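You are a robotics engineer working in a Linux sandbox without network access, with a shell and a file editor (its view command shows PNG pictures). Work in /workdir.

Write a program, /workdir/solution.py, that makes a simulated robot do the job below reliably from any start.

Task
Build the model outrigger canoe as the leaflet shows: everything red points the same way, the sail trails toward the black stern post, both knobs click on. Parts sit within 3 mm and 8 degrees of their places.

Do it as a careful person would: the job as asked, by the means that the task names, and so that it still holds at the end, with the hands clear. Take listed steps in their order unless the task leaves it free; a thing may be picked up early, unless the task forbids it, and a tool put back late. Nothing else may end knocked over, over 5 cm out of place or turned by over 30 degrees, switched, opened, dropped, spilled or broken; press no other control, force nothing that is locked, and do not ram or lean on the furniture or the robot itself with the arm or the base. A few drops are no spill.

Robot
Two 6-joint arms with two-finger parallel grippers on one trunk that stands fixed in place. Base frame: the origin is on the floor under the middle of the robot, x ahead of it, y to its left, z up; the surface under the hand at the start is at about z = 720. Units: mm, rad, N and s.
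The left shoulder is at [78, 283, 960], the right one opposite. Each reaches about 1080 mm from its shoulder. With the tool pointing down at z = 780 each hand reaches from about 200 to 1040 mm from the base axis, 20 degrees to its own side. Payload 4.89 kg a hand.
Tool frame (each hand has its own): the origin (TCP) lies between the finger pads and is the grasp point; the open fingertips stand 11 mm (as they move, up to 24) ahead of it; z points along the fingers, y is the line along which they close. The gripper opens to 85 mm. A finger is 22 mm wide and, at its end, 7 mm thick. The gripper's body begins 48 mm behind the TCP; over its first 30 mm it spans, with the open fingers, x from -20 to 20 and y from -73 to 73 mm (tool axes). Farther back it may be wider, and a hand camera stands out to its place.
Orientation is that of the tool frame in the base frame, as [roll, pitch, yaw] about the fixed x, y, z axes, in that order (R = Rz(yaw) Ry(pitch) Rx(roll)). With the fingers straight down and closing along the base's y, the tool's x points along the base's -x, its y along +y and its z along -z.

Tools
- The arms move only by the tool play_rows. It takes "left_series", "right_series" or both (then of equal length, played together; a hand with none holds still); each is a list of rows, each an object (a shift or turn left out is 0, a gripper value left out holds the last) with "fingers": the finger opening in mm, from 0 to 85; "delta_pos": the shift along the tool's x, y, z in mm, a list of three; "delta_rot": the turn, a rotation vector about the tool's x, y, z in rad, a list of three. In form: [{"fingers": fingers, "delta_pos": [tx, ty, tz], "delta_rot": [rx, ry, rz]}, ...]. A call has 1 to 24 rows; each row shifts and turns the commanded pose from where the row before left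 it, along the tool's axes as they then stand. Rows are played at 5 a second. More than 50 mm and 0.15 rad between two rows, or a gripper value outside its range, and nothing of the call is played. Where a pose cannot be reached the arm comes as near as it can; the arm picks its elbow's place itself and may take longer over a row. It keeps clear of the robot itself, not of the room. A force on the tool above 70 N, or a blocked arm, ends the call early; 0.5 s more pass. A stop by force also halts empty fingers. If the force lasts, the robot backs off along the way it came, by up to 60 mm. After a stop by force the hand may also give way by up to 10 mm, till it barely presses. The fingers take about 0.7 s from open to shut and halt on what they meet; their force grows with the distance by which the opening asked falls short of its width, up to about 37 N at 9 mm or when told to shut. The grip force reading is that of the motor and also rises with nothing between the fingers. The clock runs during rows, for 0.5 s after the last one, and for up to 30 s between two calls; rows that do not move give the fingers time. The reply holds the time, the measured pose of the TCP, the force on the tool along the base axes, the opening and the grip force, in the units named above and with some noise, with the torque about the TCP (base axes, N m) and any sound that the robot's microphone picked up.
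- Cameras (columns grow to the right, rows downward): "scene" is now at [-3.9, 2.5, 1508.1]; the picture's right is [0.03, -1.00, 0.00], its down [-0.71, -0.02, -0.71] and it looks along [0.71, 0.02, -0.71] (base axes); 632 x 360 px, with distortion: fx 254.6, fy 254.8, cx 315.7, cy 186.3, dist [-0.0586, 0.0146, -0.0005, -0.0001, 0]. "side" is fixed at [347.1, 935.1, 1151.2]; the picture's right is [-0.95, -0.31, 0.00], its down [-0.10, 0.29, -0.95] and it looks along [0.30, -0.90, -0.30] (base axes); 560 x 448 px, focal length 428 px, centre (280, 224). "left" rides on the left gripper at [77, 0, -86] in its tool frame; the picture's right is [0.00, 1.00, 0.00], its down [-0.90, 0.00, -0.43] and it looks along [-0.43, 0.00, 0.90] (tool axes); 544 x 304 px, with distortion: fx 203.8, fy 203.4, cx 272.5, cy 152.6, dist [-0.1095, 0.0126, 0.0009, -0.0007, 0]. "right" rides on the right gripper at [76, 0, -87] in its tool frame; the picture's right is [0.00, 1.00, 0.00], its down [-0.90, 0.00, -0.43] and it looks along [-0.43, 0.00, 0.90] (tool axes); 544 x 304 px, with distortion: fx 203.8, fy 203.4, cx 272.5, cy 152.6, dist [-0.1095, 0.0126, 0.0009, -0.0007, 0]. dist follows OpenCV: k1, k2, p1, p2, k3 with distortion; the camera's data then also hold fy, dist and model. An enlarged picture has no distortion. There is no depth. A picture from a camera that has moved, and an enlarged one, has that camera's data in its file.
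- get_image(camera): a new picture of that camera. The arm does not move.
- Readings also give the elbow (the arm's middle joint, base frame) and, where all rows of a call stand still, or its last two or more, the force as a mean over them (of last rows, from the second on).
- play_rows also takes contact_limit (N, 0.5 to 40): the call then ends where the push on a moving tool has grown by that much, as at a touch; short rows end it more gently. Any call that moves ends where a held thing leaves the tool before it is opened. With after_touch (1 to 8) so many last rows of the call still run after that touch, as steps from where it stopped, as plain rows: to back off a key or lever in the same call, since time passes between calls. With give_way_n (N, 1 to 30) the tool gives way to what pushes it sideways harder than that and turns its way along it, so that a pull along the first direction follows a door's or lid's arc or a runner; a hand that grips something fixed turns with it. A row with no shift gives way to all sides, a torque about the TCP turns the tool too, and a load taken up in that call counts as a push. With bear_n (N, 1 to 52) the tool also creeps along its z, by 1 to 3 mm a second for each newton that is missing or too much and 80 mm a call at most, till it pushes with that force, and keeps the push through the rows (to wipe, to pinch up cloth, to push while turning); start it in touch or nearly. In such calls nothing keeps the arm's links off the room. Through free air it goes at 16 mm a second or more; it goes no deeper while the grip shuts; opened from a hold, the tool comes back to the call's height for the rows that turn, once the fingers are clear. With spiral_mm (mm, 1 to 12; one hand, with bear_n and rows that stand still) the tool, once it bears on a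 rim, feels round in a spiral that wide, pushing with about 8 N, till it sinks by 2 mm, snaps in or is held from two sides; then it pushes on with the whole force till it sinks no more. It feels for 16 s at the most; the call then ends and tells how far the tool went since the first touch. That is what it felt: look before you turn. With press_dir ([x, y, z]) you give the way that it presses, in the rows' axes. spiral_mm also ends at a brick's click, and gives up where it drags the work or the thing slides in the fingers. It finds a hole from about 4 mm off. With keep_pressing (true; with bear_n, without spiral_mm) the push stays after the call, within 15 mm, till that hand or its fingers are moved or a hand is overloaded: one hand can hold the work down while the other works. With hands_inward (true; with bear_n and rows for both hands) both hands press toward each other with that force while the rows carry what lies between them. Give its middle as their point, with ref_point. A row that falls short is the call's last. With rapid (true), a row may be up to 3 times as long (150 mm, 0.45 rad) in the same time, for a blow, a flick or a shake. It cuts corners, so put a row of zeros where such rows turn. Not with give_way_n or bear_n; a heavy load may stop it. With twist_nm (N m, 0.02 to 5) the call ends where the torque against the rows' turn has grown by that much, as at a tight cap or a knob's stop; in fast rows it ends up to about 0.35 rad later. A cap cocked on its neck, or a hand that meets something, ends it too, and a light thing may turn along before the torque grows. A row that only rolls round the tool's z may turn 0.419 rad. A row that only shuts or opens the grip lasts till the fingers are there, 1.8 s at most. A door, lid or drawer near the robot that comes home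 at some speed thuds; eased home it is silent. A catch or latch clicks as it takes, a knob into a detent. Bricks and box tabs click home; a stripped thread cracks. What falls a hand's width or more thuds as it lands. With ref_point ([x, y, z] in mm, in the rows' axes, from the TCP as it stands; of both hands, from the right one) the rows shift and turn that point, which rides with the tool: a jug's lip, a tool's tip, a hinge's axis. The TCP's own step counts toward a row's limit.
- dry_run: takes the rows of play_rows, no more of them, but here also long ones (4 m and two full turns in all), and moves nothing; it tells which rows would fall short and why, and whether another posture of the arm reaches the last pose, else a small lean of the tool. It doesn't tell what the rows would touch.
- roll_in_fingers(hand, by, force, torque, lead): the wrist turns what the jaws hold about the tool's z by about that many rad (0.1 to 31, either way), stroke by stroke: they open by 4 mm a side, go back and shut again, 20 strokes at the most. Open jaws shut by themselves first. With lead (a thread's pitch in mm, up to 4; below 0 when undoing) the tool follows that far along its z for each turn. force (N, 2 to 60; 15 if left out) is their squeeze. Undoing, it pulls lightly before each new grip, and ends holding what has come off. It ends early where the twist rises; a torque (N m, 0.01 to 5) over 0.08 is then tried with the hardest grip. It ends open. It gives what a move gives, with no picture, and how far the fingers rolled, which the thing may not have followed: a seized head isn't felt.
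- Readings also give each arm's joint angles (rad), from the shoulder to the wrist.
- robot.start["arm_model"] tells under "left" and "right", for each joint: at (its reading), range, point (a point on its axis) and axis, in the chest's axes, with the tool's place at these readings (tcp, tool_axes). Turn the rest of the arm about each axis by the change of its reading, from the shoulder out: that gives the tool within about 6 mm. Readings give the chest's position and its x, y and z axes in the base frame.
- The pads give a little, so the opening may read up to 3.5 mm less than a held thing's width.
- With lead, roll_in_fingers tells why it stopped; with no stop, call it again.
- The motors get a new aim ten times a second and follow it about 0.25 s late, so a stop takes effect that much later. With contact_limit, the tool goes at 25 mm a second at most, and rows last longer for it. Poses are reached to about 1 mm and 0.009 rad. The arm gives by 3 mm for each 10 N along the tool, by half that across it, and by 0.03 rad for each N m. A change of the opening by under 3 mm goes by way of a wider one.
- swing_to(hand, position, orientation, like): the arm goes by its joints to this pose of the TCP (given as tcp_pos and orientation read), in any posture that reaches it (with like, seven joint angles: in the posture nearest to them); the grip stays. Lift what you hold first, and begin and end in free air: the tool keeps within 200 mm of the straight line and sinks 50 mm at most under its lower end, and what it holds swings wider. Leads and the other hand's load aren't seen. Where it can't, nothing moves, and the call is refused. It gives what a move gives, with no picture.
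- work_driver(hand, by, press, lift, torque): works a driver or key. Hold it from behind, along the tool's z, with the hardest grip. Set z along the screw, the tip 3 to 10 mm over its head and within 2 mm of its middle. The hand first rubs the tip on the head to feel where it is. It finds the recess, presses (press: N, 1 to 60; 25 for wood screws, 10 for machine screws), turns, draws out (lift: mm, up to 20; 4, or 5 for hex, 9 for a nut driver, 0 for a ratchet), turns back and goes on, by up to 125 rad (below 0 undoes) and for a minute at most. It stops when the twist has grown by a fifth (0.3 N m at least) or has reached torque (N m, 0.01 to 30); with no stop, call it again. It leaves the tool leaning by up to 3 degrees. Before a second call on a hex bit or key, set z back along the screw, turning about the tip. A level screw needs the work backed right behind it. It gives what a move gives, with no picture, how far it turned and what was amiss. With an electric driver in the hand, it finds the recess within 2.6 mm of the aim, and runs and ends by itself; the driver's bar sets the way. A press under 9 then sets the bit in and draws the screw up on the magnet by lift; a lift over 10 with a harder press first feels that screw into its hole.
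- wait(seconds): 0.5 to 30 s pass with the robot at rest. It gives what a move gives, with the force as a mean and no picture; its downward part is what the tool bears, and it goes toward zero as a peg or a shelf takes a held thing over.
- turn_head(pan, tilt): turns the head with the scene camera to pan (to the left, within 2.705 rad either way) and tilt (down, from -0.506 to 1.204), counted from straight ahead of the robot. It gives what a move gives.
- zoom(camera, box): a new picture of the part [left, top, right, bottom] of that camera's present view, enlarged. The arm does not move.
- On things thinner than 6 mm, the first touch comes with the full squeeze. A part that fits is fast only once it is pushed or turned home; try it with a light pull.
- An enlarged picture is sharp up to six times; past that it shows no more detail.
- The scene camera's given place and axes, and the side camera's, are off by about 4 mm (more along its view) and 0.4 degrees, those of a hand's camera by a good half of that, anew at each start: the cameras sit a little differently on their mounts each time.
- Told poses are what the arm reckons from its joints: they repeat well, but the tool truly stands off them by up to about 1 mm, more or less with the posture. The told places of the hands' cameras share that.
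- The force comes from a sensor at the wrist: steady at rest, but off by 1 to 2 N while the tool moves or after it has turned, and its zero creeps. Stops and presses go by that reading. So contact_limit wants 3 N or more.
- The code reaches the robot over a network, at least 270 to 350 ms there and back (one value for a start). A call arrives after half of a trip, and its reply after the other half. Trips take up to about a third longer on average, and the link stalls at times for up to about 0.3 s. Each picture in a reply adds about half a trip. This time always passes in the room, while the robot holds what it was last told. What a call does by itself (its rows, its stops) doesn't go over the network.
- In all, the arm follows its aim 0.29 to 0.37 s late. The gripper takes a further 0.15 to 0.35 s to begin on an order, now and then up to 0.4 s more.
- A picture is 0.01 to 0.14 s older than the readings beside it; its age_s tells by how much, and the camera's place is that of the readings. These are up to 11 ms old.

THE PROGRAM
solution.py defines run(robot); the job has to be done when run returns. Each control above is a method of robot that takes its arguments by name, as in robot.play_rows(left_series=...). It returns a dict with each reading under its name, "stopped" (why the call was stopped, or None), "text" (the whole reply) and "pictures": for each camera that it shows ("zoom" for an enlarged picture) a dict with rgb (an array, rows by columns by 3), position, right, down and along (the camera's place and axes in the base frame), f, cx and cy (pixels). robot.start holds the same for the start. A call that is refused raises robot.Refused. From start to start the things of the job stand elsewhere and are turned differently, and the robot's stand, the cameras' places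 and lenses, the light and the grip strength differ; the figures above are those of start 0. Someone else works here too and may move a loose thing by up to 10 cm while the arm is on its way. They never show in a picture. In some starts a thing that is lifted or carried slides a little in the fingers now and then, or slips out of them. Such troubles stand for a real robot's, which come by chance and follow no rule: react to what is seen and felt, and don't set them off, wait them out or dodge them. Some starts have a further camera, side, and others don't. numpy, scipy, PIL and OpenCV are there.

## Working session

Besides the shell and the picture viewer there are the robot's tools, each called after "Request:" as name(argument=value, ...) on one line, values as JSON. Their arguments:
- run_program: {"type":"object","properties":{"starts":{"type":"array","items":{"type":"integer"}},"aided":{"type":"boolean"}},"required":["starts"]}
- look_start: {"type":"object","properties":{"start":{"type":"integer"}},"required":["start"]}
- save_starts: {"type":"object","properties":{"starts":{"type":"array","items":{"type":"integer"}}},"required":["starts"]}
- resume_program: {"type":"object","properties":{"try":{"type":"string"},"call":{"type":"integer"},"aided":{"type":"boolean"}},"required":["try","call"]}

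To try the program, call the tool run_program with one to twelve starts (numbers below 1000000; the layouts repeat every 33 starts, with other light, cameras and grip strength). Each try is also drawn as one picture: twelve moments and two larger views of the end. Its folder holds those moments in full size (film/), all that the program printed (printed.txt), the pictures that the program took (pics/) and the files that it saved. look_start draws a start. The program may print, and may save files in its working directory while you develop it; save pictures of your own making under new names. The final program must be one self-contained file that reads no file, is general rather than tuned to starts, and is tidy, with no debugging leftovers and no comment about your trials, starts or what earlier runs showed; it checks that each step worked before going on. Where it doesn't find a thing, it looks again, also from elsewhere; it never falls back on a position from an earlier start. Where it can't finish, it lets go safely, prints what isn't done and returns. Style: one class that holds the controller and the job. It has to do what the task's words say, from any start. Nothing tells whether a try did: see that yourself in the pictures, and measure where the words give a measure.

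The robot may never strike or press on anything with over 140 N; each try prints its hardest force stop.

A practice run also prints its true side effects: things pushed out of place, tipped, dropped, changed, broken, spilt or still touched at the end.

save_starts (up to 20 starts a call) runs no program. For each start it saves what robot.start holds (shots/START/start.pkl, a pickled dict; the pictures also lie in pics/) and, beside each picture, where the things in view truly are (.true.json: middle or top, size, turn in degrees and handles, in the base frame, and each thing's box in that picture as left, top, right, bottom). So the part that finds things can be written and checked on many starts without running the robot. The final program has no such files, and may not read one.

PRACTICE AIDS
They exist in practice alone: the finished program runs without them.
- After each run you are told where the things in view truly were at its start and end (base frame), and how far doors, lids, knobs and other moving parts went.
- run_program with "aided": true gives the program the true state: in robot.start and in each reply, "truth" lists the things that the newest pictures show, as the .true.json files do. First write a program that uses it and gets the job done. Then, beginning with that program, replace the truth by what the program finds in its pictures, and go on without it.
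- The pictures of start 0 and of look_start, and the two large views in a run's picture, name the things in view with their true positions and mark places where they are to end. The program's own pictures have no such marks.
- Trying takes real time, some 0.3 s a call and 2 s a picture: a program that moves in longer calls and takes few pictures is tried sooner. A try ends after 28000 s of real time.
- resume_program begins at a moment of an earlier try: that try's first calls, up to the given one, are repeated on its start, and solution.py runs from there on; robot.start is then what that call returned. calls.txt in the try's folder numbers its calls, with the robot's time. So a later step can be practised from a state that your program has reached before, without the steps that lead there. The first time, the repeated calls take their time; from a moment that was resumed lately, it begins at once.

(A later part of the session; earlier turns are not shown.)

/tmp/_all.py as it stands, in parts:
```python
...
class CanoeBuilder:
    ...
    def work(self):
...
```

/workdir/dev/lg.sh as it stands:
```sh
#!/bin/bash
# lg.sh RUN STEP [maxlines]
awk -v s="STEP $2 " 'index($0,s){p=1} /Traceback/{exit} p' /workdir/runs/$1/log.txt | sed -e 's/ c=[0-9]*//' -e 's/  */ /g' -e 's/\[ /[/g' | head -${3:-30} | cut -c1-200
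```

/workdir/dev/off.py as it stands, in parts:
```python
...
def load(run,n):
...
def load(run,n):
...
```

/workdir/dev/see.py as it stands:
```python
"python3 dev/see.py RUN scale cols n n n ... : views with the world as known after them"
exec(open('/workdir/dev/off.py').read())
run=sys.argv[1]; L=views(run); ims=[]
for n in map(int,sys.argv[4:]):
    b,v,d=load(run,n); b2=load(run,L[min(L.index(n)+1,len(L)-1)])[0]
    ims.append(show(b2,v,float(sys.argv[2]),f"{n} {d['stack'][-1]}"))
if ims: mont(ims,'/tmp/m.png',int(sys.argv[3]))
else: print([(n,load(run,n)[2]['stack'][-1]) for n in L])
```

Request:
run_program(starts=[4,12,19,2,41,44,49,15,33,13,17,18], aided=true)

```text
start 4: the program ran to its end; ended at 2514 s after 845 calls; force stops 0; side effects: canoe block on the floor; canoe stern on the floor; canoe mast on the floor; canoe sail on the floor; picture: runs/014_start4/film.png
truly, at the start (base frame, mm): outrigger float middle [837.0, -491.0, 731.0], turned -1.0 degrees; strut middle [960.0, 116.0, 743.0], turned 113.0 degrees; boom middle [561.0, -223.0, 725.0], turned -11.0 degrees; strut middle [909.0, 279.0, 743.0], turned -7.0 degrees; boom middle [726.0, -389.0, 725.0], turned -124.0 degrees; canoe seat middle [844.0, -383.0, 724.0], turned 134.0 degrees; prow board middle [978.0, 34.0, 726.0], turned 92.0 degrees; stern post middle [805.0, 161.0, 779.0], turned -93.0 degrees; mast middle [696.0, 181.0, 777.0], turned -93.0 degrees; sail middle [866.0, 176.0, 855.0], turned -93.0 degrees; boom knob middle [958.0, -185.0, 728.0], turned -64.0 degrees; boom knob middle [728.0, -557.0, 728.0], turned 102.0 degrees; parts block middle [756.0, 178.0, 746.0], turned -93.0 degrees
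truly, at the end (base frame, mm): outrigger float middle [763.0, -159.0, 755.0], turned -87.0 degrees; strut middle [759.0, -69.0, 777.0], turned 48.0 degrees; boom middle [824.0, -206.0, 793.0], turned -87.0 degrees; strut middle [766.0, -209.0, 777.0], turned -104.0 degrees; boom middle [816.0, -66.0, 793.0], turned -87.0 degrees; canoe seat middle [875.0, -107.0, 792.0], turned 94.0 degrees; prow board middle [887.0, -306.0, 798.0], turned -87.0 degrees; stern post middle [602.0, 719.0, 22.0], turned -1.0 degrees; mast middle [952.0, 1227.0, 5.0], turned -118.0 degrees; sail middle [1196.0, 963.0, 6.0], turned -53.0 degrees; boom knob middle [873.0, -63.0, 807.0], turned -48.0 degrees; boom knob middle [881.0, -202.0, 807.0], turned 85.0 degrees; green coral middle [759.0, -617.0, 749.0], turned -90.0 degrees; pink coral middle [759.0, -673.0, 753.0], turned -90.0 degrees; purple coral middle [813.0, -618.0, 757.0], turned -90.0 degrees; ballast weight middle [740.0, -765.0, 728.0], turned -90.0 degrees
the knob does not go home
no stern post is to be seen
no stern post is to be seen
no grip reaches the stern post
no grip reaches the stern post
not built in: stern post, mast, sail

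start 12: the program ran to its end; ended at 653 s after 284 calls; force stops 0; side effects: none; picture: runs/014_start12/film.png
truly, at the start (base frame, mm): outrigger float middle [655.0, -419.0, 731.0], turned 169.0 degrees; strut middle [634.0, 399.0, 743.0], turned 114.0 degrees; boom middle [535.0, -190.0, 725.0], turned -124.0 degrees; strut middle [843.0, 227.0, 743.0], turned 120.0 degrees; boom middle [940.0, -355.0, 725.0], turned 17.0 degrees; canoe seat middle [876.0, -355.0, 724.0], turned -172.0 degrees; prow board middle [773.0, 212.0, 726.0], turned 10.0 degrees; stern post middle [682.0, 279.0, 779.0], turned -88.0 degrees; mast middle [571.0, 289.0, 777.0], turned -88.0 degrees; sail middle [741.0, 300.0, 855.0], turned -88.0 degrees; boom knob middle [815.0, -288.0, 728.0], turned 63.0 degrees; boom knob middle [865.0, 6.0, 728.0], turned 32.0 degrees; parts block middle [631.0, 292.0, 746.0], turned -88.0 degrees; canoe hull middle [735.0, -30.0, 764.0], turned -90.0 degrees
truly, at the end (base frame, mm): outrigger float middle [670.0, -50.0, 755.0], turned -90.0 degrees; strut middle [671.0, -100.0, 777.0], turned 69.0 degrees; boom middle [728.0, 40.0, 793.0], turned -90.0 degrees; strut middle [671.0, 40.0, 777.0], turned -167.0 degrees; boom middle [728.0, -100.0, 793.0], turned -90.0 degrees; canoe seat middle [785.0, -4.0, 792.0], turned -90.0 degrees; prow board middle [785.0, -204.0, 798.0], turned -90.0 degrees; stern post middle [785.0, 135.0, 825.0], turned -90.0 degrees; mast middle [785.0, -54.0, 817.0], turned -120.0 degrees; sail middle [785.0, -5.0, 948.0], turned -89.0 degrees; boom knob middle [785.0, 40.0, 807.0], turned 82.0 degrees; boom knob middle [785.0, -100.0, 807.0], turned 6.0 degrees; pink coral middle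 [659.0, -573.0, 753.0], turned -90.0 degrees; green coral middle [659.0, -517.0, 749.0], turned -90.0 degrees; ballast weight middle [640.0, -665.0, 728.0], turned -90.0 degrees; yellow coral middle [713.0, -573.0, 761.0], turned -40.0 degrees
the canoe is built

start 19: the program ran to its end; ended at 641 s after 293 calls; force stops 0; side effects: none; picture: runs/014_start19/film.png
truly, at the start (base frame, mm): outrigger float middle [856.0, -253.0, 731.0], turned -5.0 degrees; strut middle [651.0, 432.0, 743.0], turned 74.0 degrees; boom middle [723.0, -173.0, 725.0], turned -93.0 degrees; strut middle [1044.0, 383.0, 743.0], turned -155.0 degrees; boom middle [601.0, 0.0, 725.0], turned 11.0 degrees; canoe seat middle [851.0, -327.0, 724.0], turned -87.0 degrees; prow board middle [585.0, 268.0, 726.0], turned -7.0 degrees; stern post middle [890.0, 370.0, 779.0], turned -86.0 degrees; mast middle [779.0, 377.0, 777.0], turned -86.0 degrees; sail middle [948.0, 392.0, 855.0], turned -86.0 degrees; boom knob middle [965.0, -87.0, 728.0], turned -76.0 degrees; boom knob middle [834.0, -194.0, 728.0], turned 180.0 degrees; parts block middle [839.0, 381.0, 746.0], turned -86.0 degrees
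truly, at the end (base frame, mm): outrigger float middle [770.0, 50.0, 755.0], turned -90.0 degrees; strut middle [770.0, 0.0, 777.0], turned 44.0 degrees; boom middle [828.0, 0.0, 793.0], turned -90.0 degrees; strut middle [770.0, 140.0, 777.0], turned 164.0 degrees; boom middle [827.0, 140.0, 793.0], turned 90.0 degrees; canoe seat middle [884.0, 96.0, 792.0], turned 90.0 degrees; prow board middle [885.0, -104.0, 798.0], turned -90.0 degrees; stern post middle [885.0, 235.0, 825.0], turned -89.0 degrees; mast middle [885.0, 44.0, 816.0], turned -120.0 degrees; sail middle [948.0, 392.0, 855.0], turned -86.0 degrees; boom knob middle [885.0, 0.0, 807.0], turned -96.0 degrees; boom knob middle [885.0, 140.0, 807.0], turned -144.0 degrees; ballast weight middle [740.0, -565.0, 728.0], turned -90.0 degrees; pink coral middle [759.0, -473.0, 753.0], turned -90.0 degrees; green coral middle [759.0, -417.0, 749.0], turned -90.0 degrees; yellow coral middle [813.0, -473.0, 761.0], turned -40.0 degrees
no grip reaches the sail
no grip reaches the sail
no grip reaches the sail
no grip reaches the sail
not built in: sail

start 2: the program ran to its end; ended at 644 s after 290 calls; force stops 0; side effects: none; picture: runs/014_start2/film.png
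truly, at the start (base frame, mm): outrigger float middle [593.0, -327.0, 731.0], turned -9.0 degrees; strut middle [487.0, 472.0, 743.0], turned -52.0 degrees; boom middle [544.0, -166.0, 725.0], turned 86.0 degrees; strut middle [780.0, 485.0, 727.0], turned -8.0 degrees; boom middle [616.0, -249.0, 725.0], turned -74.0 degrees; canoe seat middle [759.0, -204.0, 724.0], turned -13.0 degrees; prow board middle [524.0, 360.0, 726.0], turned -118.0 degrees; stern post middle [765.0, 356.0, 779.0], turned -97.0 degrees; mast middle [658.0, 384.0, 777.0], turned -97.0 degrees; sail middle [827.0, 366.0, 855.0], turned -97.0 degrees; boom knob middle [874.0, -222.0, 728.0], turned 14.0 degrees; boom knob middle [914.0, -205.0, 728.0], turned -104.0 degrees; parts block middle [717.0, 377.0, 746.0], turned -97.0 degrees; canoe hull middle [685.0, 70.0, 764.0], turned -90.0 degrees
truly, at the end (base frame, mm): outrigger float middle [621.0, 50.0, 755.0], turned -90.0 degrees; strut middle [621.0, 0.0, 777.0], turned -99.0 degrees; boom middle [678.0, 0.0, 793.0], turned 90.0 degrees; strut middle [621.0, 141.0, 777.0], turned 165.0 degrees; boom middle [678.0, 140.0, 793.0], turned -90.0 degrees; canoe seat middle [736.0, 96.0, 792.0], turned 90.0 degrees; prow board middle [736.0, -104.0, 798.0], turned -89.0 degrees; stern post middle [735.0, 235.0, 825.0], turned -90.0 degrees; mast middle [736.0, 46.0, 817.0], turned -117.0 degrees; sail middle [735.0, 95.0, 948.0], turned -89.0 degrees; boom knob middle [735.0, 140.0, 807.0], turned -4.0 degrees; boom knob middle [735.0, 0.0, 807.0], turned -33.0 degrees; ballast weight middle [590.0, -565.0, 728.0], turned -90.0 degrees; pink coral middle [609.0, -473.0, 753.0], turned -90.0 degrees; yellow coral middle [663.0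, -473.0, 761.0], turned -40.0 degrees; top knob middle [690.0, -565.0, 737.0], turned -90.0 degrees
the canoe is built

start 41: the program ran to its end; ended at 624 s after 280 calls; force stops 0; side effects: none; picture: runs/014_start41/film.png
truly, at the start (base frame, mm): outrigger float middle [934.0, -411.0, 731.0], turned -159.0 degrees; strut middle [510.0, 257.0, 743.0], turned -101.0 degrees; boom middle [732.0, -391.0, 725.0], turned 168.0 degrees; strut middle [599.0, 164.0, 743.0], turned 165.0 degrees; boom middle [580.0, -229.0, 725.0], turned 16.0 degrees; canoe seat middle [885.0, -285.0, 724.0], turned -101.0 degrees; prow board middle [778.0, 404.0, 726.0], turned -126.0 degrees; stern post middle [801.0, 260.0, 779.0], turned -86.0 degrees; mast middle [691.0, 268.0, 777.0], turned -86.0 degrees; sail middle [860.0, 281.0, 855.0], turned -86.0 degrees; boom knob middle [886.0, -159.0, 728.0], turned 29.0 degrees; boom knob middle [662.0, -278.0, 728.0], turned 116.0 degrees; parts block middle [751.0, 271.0, 746.0], turned -86.0 degrees; canoe hull middle [735.0, -30.0, 764.0], turned -90.0 degrees
truly, at the end (base frame, mm): outrigger float middle [670.0, -51.0, 755.0], turned -90.0 degrees; strut middle [670.0, 40.0, 777.0], turned -7.0 degrees; boom middle [727.0, 40.0, 793.0], turned -90.0 degrees; strut middle [669.0, -101.0, 777.0], turned 137.0 degrees; boom middle [727.0, -101.0, 793.0], turned 90.0 degrees; canoe seat middle [785.0, -4.0, 792.0], turned -90.0 degrees; prow board middle [786.0, -204.0, 798.0], turned -90.0 degrees; stern post middle [785.0, 135.0, 825.0], turned -90.0 degrees; mast middle [785.0, -54.0, 817.0], turned -81.0 degrees; sail middle [782.0, -4.0, 948.0], turned -89.0 degrees; boom knob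 middle [785.0, -100.0, 807.0], turned 43.0 degrees; boom knob middle [785.0, 40.0, 807.0], turned 136.0 degrees; pink coral middle [659.0, -573.0, 753.0], turned -90.0 degrees; green coral middle [659.0, -517.0, 749.0], turned -90.0 degrees; ballast weight middle [640.0, -665.0, 728.0], turned -90.0 degrees; yellow coral middle [713.0, -573.0, 761.0], turned -40.0 degrees
the prow board cannot be put in with this grip
the canoe is built

start 44: the program ran to its end; ended at 615 s after 271 calls; force stops 0; side effects: none; picture: runs/014_start44/film.png
truly, at the start (base frame, mm): outrigger float middle [661.0, -498.0, 731.0], turned -175.0 degrees; strut middle [750.0, 102.0, 743.0], turned -127.0 degrees; boom middle [631.0, -364.0, 725.0], turned -88.0 degrees; strut middle [558.0, 315.0, 743.0], turned -31.0 degrees; boom middle [606.0, -409.0, 725.0], turned -81.0 degrees; canoe seat middle [518.0, -177.0, 724.0], turned -3.0 degrees; prow board middle [560.0, 270.0, 726.0], turned -5.0 degrees; stern post middle [825.0, 220.0, 779.0], turned -87.0 degrees; mast middle [714.0, 229.0, 777.0], turned -87.0 degrees; sail middle [884.0, 242.0, 855.0], turned -87.0 degrees; boom knob middle [859.0, -251.0, 728.0], turned 1.0 degrees; boom knob middle [870.0, -206.0, 728.0], turned 34.0 degrees; canoe hull middle [735.0, -130.0, 764.0], turned -90.0 degrees; parts block middle [774.0, 232.0, 746.0], turned -87.0 degrees
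truly, at the end (base frame, mm): outrigger float middle [670.0, -151.0, 755.0], turned -90.0 degrees; strut middle [670.0, -201.0, 777.0], turned -144.0 degrees; boom middle [727.0, -201.0, 793.0], turned -90.0 degrees; strut middle [670.0, -61.0, 777.0], turned -13.0 degrees; boom middle [727.0, -60.0, 793.0], turned -90.0 degrees; canoe seat middle [785.0, -104.0, 792.0], turned -90.0 degrees; prow board middle [785.0, -304.0, 798.0], turned -90.0 degrees; stern post middle [785.0, 34.0, 825.0], turned -90.0 degrees; mast middle [785.0, -155.0, 817.0], turned -149.0 degrees; sail middle [786.0, -105.0, 948.0], turned -90.0 degrees; boom knob middle [785.0, -200.0, 807.0], turned 7.0 degrees; boom knob middle [785.0, -60.0, 807.0], turned 7.0 degrees; green coral middle [659.0, -617.0, 749.0], turned -90.0 degrees; pink coral middle [659.0, -673.0, 753.0], turned -90.0 degrees; purple coral middle [713.0, -618.0, 757.0], turned -90.0 degrees; yellow coral middle [713.0, -673.0, 761.0], turned -40.0 degrees
the canoe is built

start 49: the program ran to its end; ended at 636 s after 283 calls; force stops 0; side effects: none; picture: runs/014_start49/film.png
truly, at the start (base frame, mm): outrigger float middle [745.0, -442.0, 731.0], turned 8.0 degrees; strut middle [752.0, 390.0, 743.0], turned -74.0 degrees; boom middle [590.0, -294.0, 725.0], turned -70.0 degrees; strut middle [894.0, 148.0, 743.0], turned -47.0 degrees; boom middle [643.0, -375.0, 725.0], turned 95.0 degrees; canoe seat middle [880.0, -141.0, 724.0], turned 21.0 degrees; prow board middle [670.0, 389.0, 726.0], turned 96.0 degrees; stern post middle [795.0, 270.0, 779.0], turned -90.0 degrees; mast middle [685.0, 285.0, 777.0], turned -90.0 degrees; sail middle [855.0, 288.0, 855.0],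 turned -90.0 degrees; boom knob middle [923.0, -250.0, 728.0], turned -52.0 degrees; boom knob middle [714.0, -256.0, 728.0], turned 115.0 degrees; parts block middle [745.0, 285.0, 746.0], turned -90.0 degrees; canoe hull middle [735.0, -30.0, 764.0], turned -90.0 degrees; purple coral middle [713.0, -518.0, 757.0], turned -90.0 degrees; green coral middle [659.0, -517.0, 749.0], turned -90.0 degrees
truly, at the end (base frame, mm): outrigger float middle [670.0, -50.0, 755.0], turned -90.0 degrees; strut middle [670.0, -99.0, 777.0], turned -115.0 degrees; boom middle [728.0, -99.0, 793.0], turned -90.0 degrees; strut middle [670.0, 41.0, 777.0], turned -118.0 degrees; boom middle [728.0, 41.0, 793.0], turned 90.0 degrees; canoe seat middle [785.0, -4.0, 792.0], turned 90.0 degrees; prow board middle [785.0, -204.0, 798.0], turned -90.0 degrees; stern post middle [785.0, 135.0, 825.0], turned -90.0 degrees; mast middle [785.0, -54.0, 817.0], turned -115.0 degrees; sail middle [783.0, -4.0, 948.0], turned -89.0 degrees; boom knob middle [785.0, -100.0, 807.0], turned -120.0 degrees; boom knob middle [785.0, 40.0, 807.0], turned 134.0 degrees; pink coral middle [659.0, -573.0, 753.0], turned -90.0 degrees; green coral middle [659.0, -517.0, 749.0], turned -90.0 degrees; ballast weight middle [640.0, -665.0, 728.0], turned -90.0 degrees; yellow coral middle [713.0, -573.0, 761.0], turned -40.0 degrees
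the canoe is built

start 15: the program ran to its end; ended at 675 s after 300 calls; force stops 0; side effects: none; picture: runs/014_start15/film.png
truly, at the start (base frame, mm): outrigger float middle [753.0, -328.0, 731.0], turned -1.0 degrees; strut middle [584.0, 130.0, 743.0], turned -76.0 degrees; boom middle [669.0, -156.0, 725.0], turned 95.0 degrees; strut middle [597.0, -23.0, 743.0], turned -87.0 degrees; boom middle [869.0, 25.0, 725.0], turned -9.0 degrees; canoe seat middle [1075.0, -226.0, 724.0], turned -16.0 degrees; prow board middle [916.0, 424.0, 726.0], turned -110.0 degrees; stern post middle [751.0, 345.0, 779.0], turned -88.0 degrees; mast middle [641.0, 356.0, 777.0], turned -88.0 degrees; sail middle [810.0, 366.0, 855.0], turned -88.0 degrees; boom knob middle [573.0, -265.0, 728.0], turned 38.0 degrees; boom knob middle [928.0, -173.0, 728.0], turned -1.0 degrees; parts block middle [701.0, 358.0, 746.0], turned -88.0 degrees; canoe hull middle [735.0, 70.0, 764.0], turned -90.0 degrees; leaflet middle [1018.0, 89.0, 853.0], turned -89.0 degrees
truly, at the end (base frame, mm): outrigger float middle [669.0, 51.0, 755.0], turned -90.0 degrees; strut middle [669.0, 0.0, 777.0], turned -95.0 degrees; boom middle [727.0, 141.0, 793.0], turned 89.0 degrees; strut middle [669.0, 141.0, 777.0], turned -52.0 degrees; boom middle [727.0, 0.0, 793.0], turned 90.0 degrees; canoe seat middle [784.0, 96.0, 792.0], turned 90.0 degrees; prow board middle [784.0, -104.0, 798.0], turned -90.0 degrees; stern post middle [785.0, 235.0, 825.0], turned -90.0 degrees; mast middle [784.0, 46.0, 817.0], turned -106.0 degrees; sail middle [784.0, 97.0, 947.0], turned -90.0 degrees; boom knob middle [785.0, 140.0, 807.0], turned 58.0 degrees; boom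 knob middle [784.0, 0.0, 807.0], turned 100.0 degrees; ballast weight middle [640.0, -565.0, 728.0], turned -90.0 degrees; pink coral middle [659.0, -473.0, 753.0], turned -90.0 degrees; green coral middle [659.0, -417.0, 749.0], turned -90.0 degrees; yellow coral middle [713.0, -473.0, 761.0], turned -40.0 degrees
the canoe is built

start 33: the program ran to its end; ended at 741 s after 341 calls; force stops 0; side effects: none; picture: runs/014_start33/film.png
truly, at the start (base frame, mm): outrigger float middle [696.0, -321.0, 731.0], turned -18.0 degrees; strut middle [1023.0, 332.0, 743.0], turned -69.0 degrees; boom middle [928.0, -233.0, 725.0], turned -170.0 degrees; strut middle [684.0, 289.0, 743.0], turned -62.0 degrees; boom middle [592.0, -215.0, 725.0], turned -72.0 degrees; canoe seat middle [804.0, -155.0, 724.0], turned 102.0 degrees; prow board middle [473.0, 249.0, 726.0], turned 79.0 degrees; stern post middle [795.0, 370.0, 779.0], turned -90.0 degrees; mast middle [685.0, 385.0, 777.0], turned -90.0 degrees; sail middle [855.0, 388.0, 855.0], turned -90.0 degrees; boom knob middle [865.0, -88.0, 728.0], turned 19.0 degrees; boom knob middle [867.0, -272.0, 728.0], turned -44.0 degrees; parts block middle [745.0, 385.0, 746.0], turned -90.0 degrees; green coral middle [659.0, -417.0, 749.0], turned -90.0 degrees
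truly, at the end (base frame, mm): outrigger float middle [670.0, 50.0, 755.0], turned -90.0 degrees; strut middle [670.0, 139.0, 777.0], turned -105.0 degrees; boom middle [727.0, -1.0, 793.0], turned -90.0 degrees; strut middle [669.0, -1.0, 777.0], turned -74.0 degrees; boom middle [727.0, 140.0, 793.0], turned -90.0 degrees; canoe seat middle [785.0, 96.0, 792.0], turned 90.0 degrees; prow board middle [785.0, -104.0, 798.0], turned -90.0 degrees; stern post middle [785.0, 234.0, 825.0], turned -88.0 degrees; mast middle [785.0, 43.0, 816.0], turned -119.0 degrees; sail middle [828.0, 268.0, 742.0], turned -146.0 degrees; boom knob middle [785.0, 0.0, 807.0], turned 36.0 degrees; boom knob middle [785.0, 140.0, 807.0], turned -19.0 degrees; ballast weight middle [640.0, -565.0, 728.0], turned -90.0 degrees; pink coral middle [659.0, -473.0, 753.0], turned -90.0 degrees; green coral middle [659.0, -417.0, 749.0], turned -90.0 degrees; yellow coral middle [713.0, -473.0, 761.0], turned -40.0 degrees
the left hand was stopped in row 9 (left hand): the held thing left the tool; the commanded pose is now the measured one
no grip reaches the sail
the fingers did not get hold of the sail
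the fingers did not get hold of the sail
not built in: sail

start 13: the program ran to its end; ended at 826 s after 401 calls; force stops 0; side effects: none; picture: runs/014_start13/film.png
truly, at the start (base frame, mm): outrigger float middle [736.0, -481.0, 731.0], turned -7.0 degrees; strut middle [833.0, 110.0, 743.0], turned -49.0 degrees; boom middle [417.0, -207.0, 725.0], turned 24.0 degrees; strut middle [705.0, 135.0, 743.0], turned -153.0 degrees; boom middle [507.0, -416.0, 725.0], turned -49.0 degrees; canoe seat middle [766.0, -368.0, 724.0], turned -26.0 degrees; prow board middle [493.0, 348.0, 726.0], turned -60.0 degrees; stern post middle [824.0, 238.0, 779.0], turned -104.0 degrees; mast middle [721.0, 280.0, 777.0], turned -104.0 degrees; sail middle [887.0, 241.0, 855.0], turned -104.0 degrees; boom knob middle [902.0, -443.0, 728.0], turned 160.0 degrees; boom knob middle [847.0, -180.0, 728.0], turned -140.0 degrees; parts block middle [780.0, 265.0, 746.0], turned -104.0 degrees; canoe hull middle [685.0, -80.0, 764.0], turned -90.0 degrees
truly, at the end (base frame, mm): outrigger float middle [620.0, -100.0, 755.0], turned -90.0 degrees; strut middle [620.0, -10.0, 777.0], turned -132.0 degrees; boom middle [678.0, -11.0, 793.0], turned 90.0 degrees; strut middle [620.0, -150.0, 777.0], turned -173.0 degrees; boom middle [678.0, -150.0, 793.0], turned 90.0 degrees; canoe seat middle [735.0, -54.0, 792.0], turned -90.0 degrees; prow board middle [735.0, -254.0, 798.0], turned -90.0 degrees; stern post middle [735.0, 85.0, 825.0], turned -90.0 degrees; mast middle [735.0, -104.0, 817.0], turned -135.0 degrees; sail middle [596.0, 90.0, 730.0], turned -19.0 degrees; boom knob middle [735.0, -150.0, 807.0], turned -163.0 degrees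; boom knob middle [735.0, -10.0, 807.0], turned -142.0 degrees; pink coral middle [609.0, -623.0, 753.0], turned -90.0 degrees; green coral middle [609.0, -567.0, 749.0], turned -90.0 degrees; yellow coral middle [663.0, -623.0, 761.0], turned -40.0 degrees; purple coral middle [663.0, -568.0, 757.0], turned -90.0 degrees
the sail does not go home
the sail has slipped
the sail has slipped
the left hand was stopped in row 13 (left hand): the held thing left the tool; the commanded pose is now the measured one
the sail cannot be put in with this grip
not built in: sail

start 17: the program ran to its end; ended at 784 s after 384 calls; force stops 0; side effects: none; picture: runs/014_start17/film.png
truly, at the start (base frame, mm): outrigger float middle [822.0, -394.0, 731.0], turned -174.0 degrees; strut middle [810.0, 187.0, 743.0], turned 51.0 degrees; boom middle [720.0, -232.0, 725.0], turned -60.0 degrees; strut middle [522.0, 208.0, 743.0], turned -28.0 degrees; boom middle [810.0, -54.0, 725.0], turned -174.0 degrees; canoe seat middle [550.0, -385.0, 724.0], turned 16.0 degrees; prow board middle [625.0, 446.0, 726.0], turned -158.0 degrees; stern post middle [785.0, 337.0, 779.0], turned -91.0 degrees; mast middle [675.0, 354.0, 777.0], turned -91.0 degrees; sail middle [846.0, 354.0, 855.0], turned -91.0 degrees; boom knob middle [765.0, -319.0, 728.0], turned 43.0 degrees; boom knob middle [835.0, -336.0, 728.0], turned -120.0 degrees; canoe hull middle [685.0, 20.0, 764.0], turned -90.0 degrees; parts block middle [735.0, 353.0, 746.0], turned -91.0 degrees; green coral middle [609.0, -467.0, 749.0], turned -90.0 degrees; purple coral middle [663.0, -468.0, 757.0], turned -90.0 degrees
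truly, at the end (base frame, mm): outrigger float middle [621.0, 0.0, 755.0], turned -90.0 degrees; boom middle [678.0, 90.0, 793.0], turned -90.0 degrees; strut middle [621.0, -50.0, 777.0], turned -44.0 degrees; boom middle [468.0, 18.0, 727.0], turned -180.0 degrees; canoe seat middle [550.0, -385.0, 724.0], turned 16.0 degrees; prow board middle [625.0, 446.0, 726.0], turned -158.0 degrees; stern post middle [785.0, 337.0, 779.0], turned -91.0 degrees; mast middle [675.0, 354.0, 777.0], turned -91.0 degrees; sail middle [846.0, 354.0, 855.0], turned -91.0 degrees; boom knob middle [765.0, -319.0, 728.0], turned 43.0 degrees; boom knob middle [835.0, -336.0, 728.0], turned -120.0 degrees; pink coral middle [609.0, -523.0, 753.0], turned -90.0 degrees; ballast weight middle [590.0, -615.0, 728.0], turned -90.0 degrees; green coral middle [609.0, -467.0, 749.0], turned -90.0 degrees; yellow coral middle [663.0, -523.0, 761.0], turned -40.0 degrees; purple coral middle [663.0, -468.0, 757.0], turned -90.0 degrees
the fingers did not get hold of the boom
the right hand was stopped in row 14 (right hand): the held thing left the tool; the commanded pose is now the measured one
the boom does not go home
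the boom does not go home
the boom does not go home
not built in: boom, knob, knob, seat, prow board, stern post, mast, sail

start 18: the program ran to its end; ended at 875 s after 414 calls; force stops 0; side effects: none; picture: runs/014_start18/film.png
truly, at the start (base frame, mm): outrigger float middle [741.0, -337.0, 731.0], turned -2.0 degrees; strut middle [962.0, 427.0, 743.0], turned -100.0 degrees; boom middle [740.0, -240.0, 725.0], turned -90.0 degrees; strut middle [567.0, 363.0, 743.0], turned 140.0 degrees; boom middle [552.0, -217.0, 725.0], turned -107.0 degrees; canoe seat middle [827.0, -285.0, 724.0], turned 100.0 degrees; prow board middle [599.0, 241.0, 726.0], turned 112.0 degrees; stern post middle [851.0, 289.0, 779.0], turned -96.0 degrees; mast middle [743.0, 315.0, 777.0], turned -96.0 degrees; sail middle [912.0, 301.0, 855.0], turned -96.0 degrees; boom knob middle [955.0, -308.0, 728.0], turned 155.0 degrees; boom knob middle [623.0, -134.0, 728.0], turned 79.0 degrees; parts block middle [802.0, 309.0, 746.0], turned -96.0 degrees; canoe hull middle [785.0, 20.0, 764.0], turned -90.0 degrees
truly, at the end (base frame, mm): outrigger float middle [720.0, 0.0, 755.0], turned -90.0 degrees; strut middle [719.0, 90.0, 777.0], turned 57.0 degrees; boom middle [778.0, -50.0, 793.0], turned -90.0 degrees; strut middle [720.0, -50.0, 777.0], turned 121.0 degrees; boom middle [777.0, 90.0, 793.0], turned -90.0 degrees; canoe seat middle [835.0, 46.0, 792.0], turned 90.0 degrees; prow board middle [835.0, -154.0, 798.0], turned -90.0 degrees; stern post middle [835.0, 185.0, 825.0], turned -90.0 degrees; mast middle [835.0, -6.0, 816.0], turned -105.0 degrees; sail middle [625.0, 121.0, 726.0], turned 172.0 degrees; boom knob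 middle [835.0, -50.0, 807.0], turned -143.0 degrees; boom knob middle [835.0, 90.0, 807.0], turned 105.0 degrees; pink coral middle [709.0, -523.0, 753.0], turned -90.0 degrees; ballast weight middle [690.0, -615.0, 728.0], turned -90.0 degrees; green coral middle [709.0, -467.0, 749.0], turned -90.0 degrees; yellow coral middle [763.0, -523.0, 761.0], turned -40.0 degrees
the left hand was stopped in row 11 (left hand): the held thing left the tool; the commanded pose is now the measured one
the sail does not go home
the fingers did not get hold of the sail
the fingers did not get hold of the sail
the fingers did not get hold of the sail
not built in: sail
```

```bash
cd /workdir
grep -v "^      off\| hand \|^    " runs/014_start4/log.txt | sed -e 's/ c=[0-9]*//' -e 's/  */ /g' -e 's/\[ /[/g' | awk '/STEP 5/{p=1}p' | cut -c1-165 | head -24; bash dev/lg.sh 014_start4 6 14 | tail -10 | cut -c1-170
```

```text
[347 t=1206] STEP 5 knob
[350 t=1212] PICK knob right cost 2.2 None w 19 tilt 10 at [957.9 -184.8 729.4] b 0.80 err [-0.1 0.2 1.4]
[353 t=1219] grasped right w 18.8 miss [-0.2,0.3,-0.8] [0.0,-0.2,-0.2]° F [0.0, 0.0, -0.1]
 [360] heard snap
[364 t=1239] VERIFY True [-0.1,0.0,0.2] [0.0,-0.1,0.0]° b 0.81 seen 1.00 goal-truth [0. 0.3 0.2] yaw -48 tilt 0 | hull [0.1,0.0,-0.1] s0.76
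[364 t=1239] STEP 6 knob
[368 t=1249] PICK knob right cost 9.2 None w 19 tilt 59 at [725. -558.1 730.1] b 0.67 err [-3. -1.1 2.1]
[371 t=1256] grasped right w 18.8 miss [0.1,0.7,-0.4] [0.0,0.1,0.3]° F [-0.5, -0.2, 0.0]
[431 t=1355] TROUBLE the knob does not go home ['build', 'insert', 'peck']
[442] t=1364 cpu=428 looked round missing ['stern post', 'mast', 'sail']
[442 t=1364] LAY_ASIDE
[457] t=1409 cpu=447 looked round missing ['stern post', 'mast', 'sail']
[461 t=1443] PICK knob right cost 6.2 None w 19 tilt 40 at [608.6 -154.3 730.2] b 0.85 err [-0.4 0.7 1.2]
[464 t=1449] grasped right w 18.8 miss [0.9,-0.1,-0.8] [0.1,-0.3,0.2]° F [-0.1, -0.1, -0.3]
[474 t=1472] CLICK_ON
 [477] heard snap
[481 t=1483] VERIFY True [0.0,-0.2,0.5] [1.0,0.3,0.0]° b 0.86 seen 1.00 goal-truth [0.3 -0.3 0.2] yaw 85 tilt 0 | hull [-0.6,-0.8,-0.3] s0.71
[481 t=1483] STEP 7 seat
[484 t=1490] PICK seat right cost 5.4 None w 62 tilt 1 at [844.5 -383.8 723.1] b 0.86 err [0.5 -0.8 -0.9]
[487 t=1497] grasped right w 61.9 miss [-0.3,0.4,0.1] [0.2,0.3,0.4]° F [-1.3, 0.4, 2.7]
[502 t=1524] VERIFY True [0.4,-0.3,-1.0] [-0.1,0.5,0.4]° b 0.55 seen 0.99 goal-truth [0.6 0.6 1.2] yaw 94 tilt 0 | hull [-0.1,0.0,0.0] s0.72
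[502 t=1524] STEP 8 prow board
[506 t=1545] PICK prow board left cost 27.6 hand_over w 76.0 tilt 21 at [978.1 34.3 726.6] b 0.82 err [0.1 0.3 0.6]
[509 t=1552] grasped left w 76.0 miss [0.1,0.2,-0.1] [0.1,0.0,-0.2]° F [-0.3, -0.1, 0.8]
 off [-0.6,-0.3,20.7] [0.3,-0.4,0.1]° F [-0.1, 0.3, 0.1]
[380 t=1273] hand [-0.2,0.2,-0.1] [0.1,-0.1,-0.1]° s0.31 w 18.8 err0 [-1.8 0.4 2.3] err [-1.7 0.6 2.5] yaw -102 tilt 89 | hull [0.2,0.0,-0.4] s0.74
 off [-1.1,0.3,13.7] [0.3,-0.2,0.1]° F [-0.2, -0.4, 1.1]
[384 t=1279] hand [0.1,-0.1,0.0] [0.0,-0.2,0.0]° s0.30 w 18.8 err0 [3.2 -0.3 0.4] err [3.1 -0.4 0.3] yaw -102 tilt 89 | hull [-0.2,-0.2,-0.2] s0.74
 off [-0.9,0.3,11.4] [0.5,-0.2,0.1]° F [0.2, -0.3, 1.5]
[388 t=1286] hand [-0.1,-0.1,0.0] [0.0,-0.1,0.0]° s0.25 w 18.8 err0 [4.9 -0.9 -0.6] err [4.9 -1. -0.5] yaw -102 tilt 89 | hull [0.1,-0.1,-0.2] s0.73
 off [-0.4,0.1,10.6] [0.2,-0.2,0.1]° F [-0.3, 0.5, 1.6]
[392 t=1292] hand [0.2,-0.2,0.1] [0.0,-0.1,0.1]° s0.28 w 18.8 err0 [4.9 -0.5 -0.6] err [4.8 -0.7 -0.8] yaw -102 tilt 89 | hull [-0.1,0.1,-0.1] s0.73
 off [-0.7,-1.1,10.2] [0.5,-0.1,0.1]° F [-0.3, -0.3, 1.7]
[396 t=1298] hand [-0.1,0.0,-0.1] [0.0,-0.2,0.0]° s0.31 w 18.8 err0 [4.6 -0.9 -1. ] err [4.6 -1. -0.8] yaw -102 tilt 89 | hull [-0.2,0.0,-0.2] s0.73
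```

```bash
cd /workdir && grep -v "^      off\| hand " runs/014_start4/log.txt | sed -e 's/ c=[0-9]*//' -e 's/  */ /g' -e 's/\[ /[/g' | cut -c1-135 | awk '/inspected/{n++; if(n>3)next} /prepared/{k=5} {print} k&&--k==0{exit}'; grep -c inspected runs/014_start4/log.txt; python3 dev/see.py 014_start4 0.9 2 $(ls runs/014_start4/v | head -3 | sed 's/.pkl//;s/^0*//' | sed -n '1p;2p')
```

```text
[28 t=90] inspected [935. 108. 729.] missing ['strut', 'knob', 'stern post', 'prow board', 'mast', 'sail']
[31 t=105] inspected [814. -582. 729.] missing ['strut', 'knob', 'stern post', 'prow board', 'mast', 'sail']
[33 t=112] inspected [1174. -432. 729.] missing ['strut', 'knob', 'stern post', 'prow board', 'mast', 'sail']
[252] t=965 cpu=370 prepared missing ['stern post', 'mast', 'sail']
 hull [884.7 -130. 720.6] [-0. 0. -90.1] err None
 rack [840.2 -644.9 720.3] [0. 0.1 -90.1] err None
 leaflet [1028.5 -132.3 720.9] [-0.2 0. -90.3] err None
 seat [845.1 -384.1 723.3] up [-0. 0. 1.] b 0.82 err [1.1 -1.1 -0.7]
197
```

```bash
cd /workdir && python3 - <<'E'
import cv2,numpy as np
a=cv2.imread('/tmp/m.png'); b=cv2.imread('/workdir/runs/014_start4/film.png'); print(a.shape,b.shape)
import os; print(sorted(os.listdir('/workdir/runs/014_start4/film'))[:3], sorted(os.listdir('/workdir/runs/014_start4/pics'))[:6])
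E
head -8 runs/014_start4/calls.txt | cut -c1-150; grep -m2 -A3 "left_tcp_pos" runs/014_start4/texts.txt | head -5; python3 -c "
import pickle;s=pickle.load(open('/workdir/shots/4/start.pkl','rb'));print(s['left_tcp_pos'],s['right_tcp_pos'])"
```

```text
(321, 1138, 3) (1000, 1280, 3)
['00_0s.png', '01_51s.png', '02_146s.png'] ['000_left.json', '000_left.png', '000_right.json', '000_right.png', '000_scene.json', '000_scene.png']
1 3.5 s play_rows
2 7.0 s play_rows
3 8.4 s turn_head
4 8.8 s get_image
5 9.3 s zoom
6 11.0 s zoom
7 15.5 s zoom
8 23.7 s zoom
left_tcp_pos: [500.2, 599.8, 990.8]
left_orientation: [3.141, 0.0, -2.313]
left_contact_force: [-0.8, -2.6, -1.3]
left_ft_torque: [0.38, -0.09, 0.0]
--
[655.8, 189.9, 1038.7] [570.9, -211.0, 1092.8]
```

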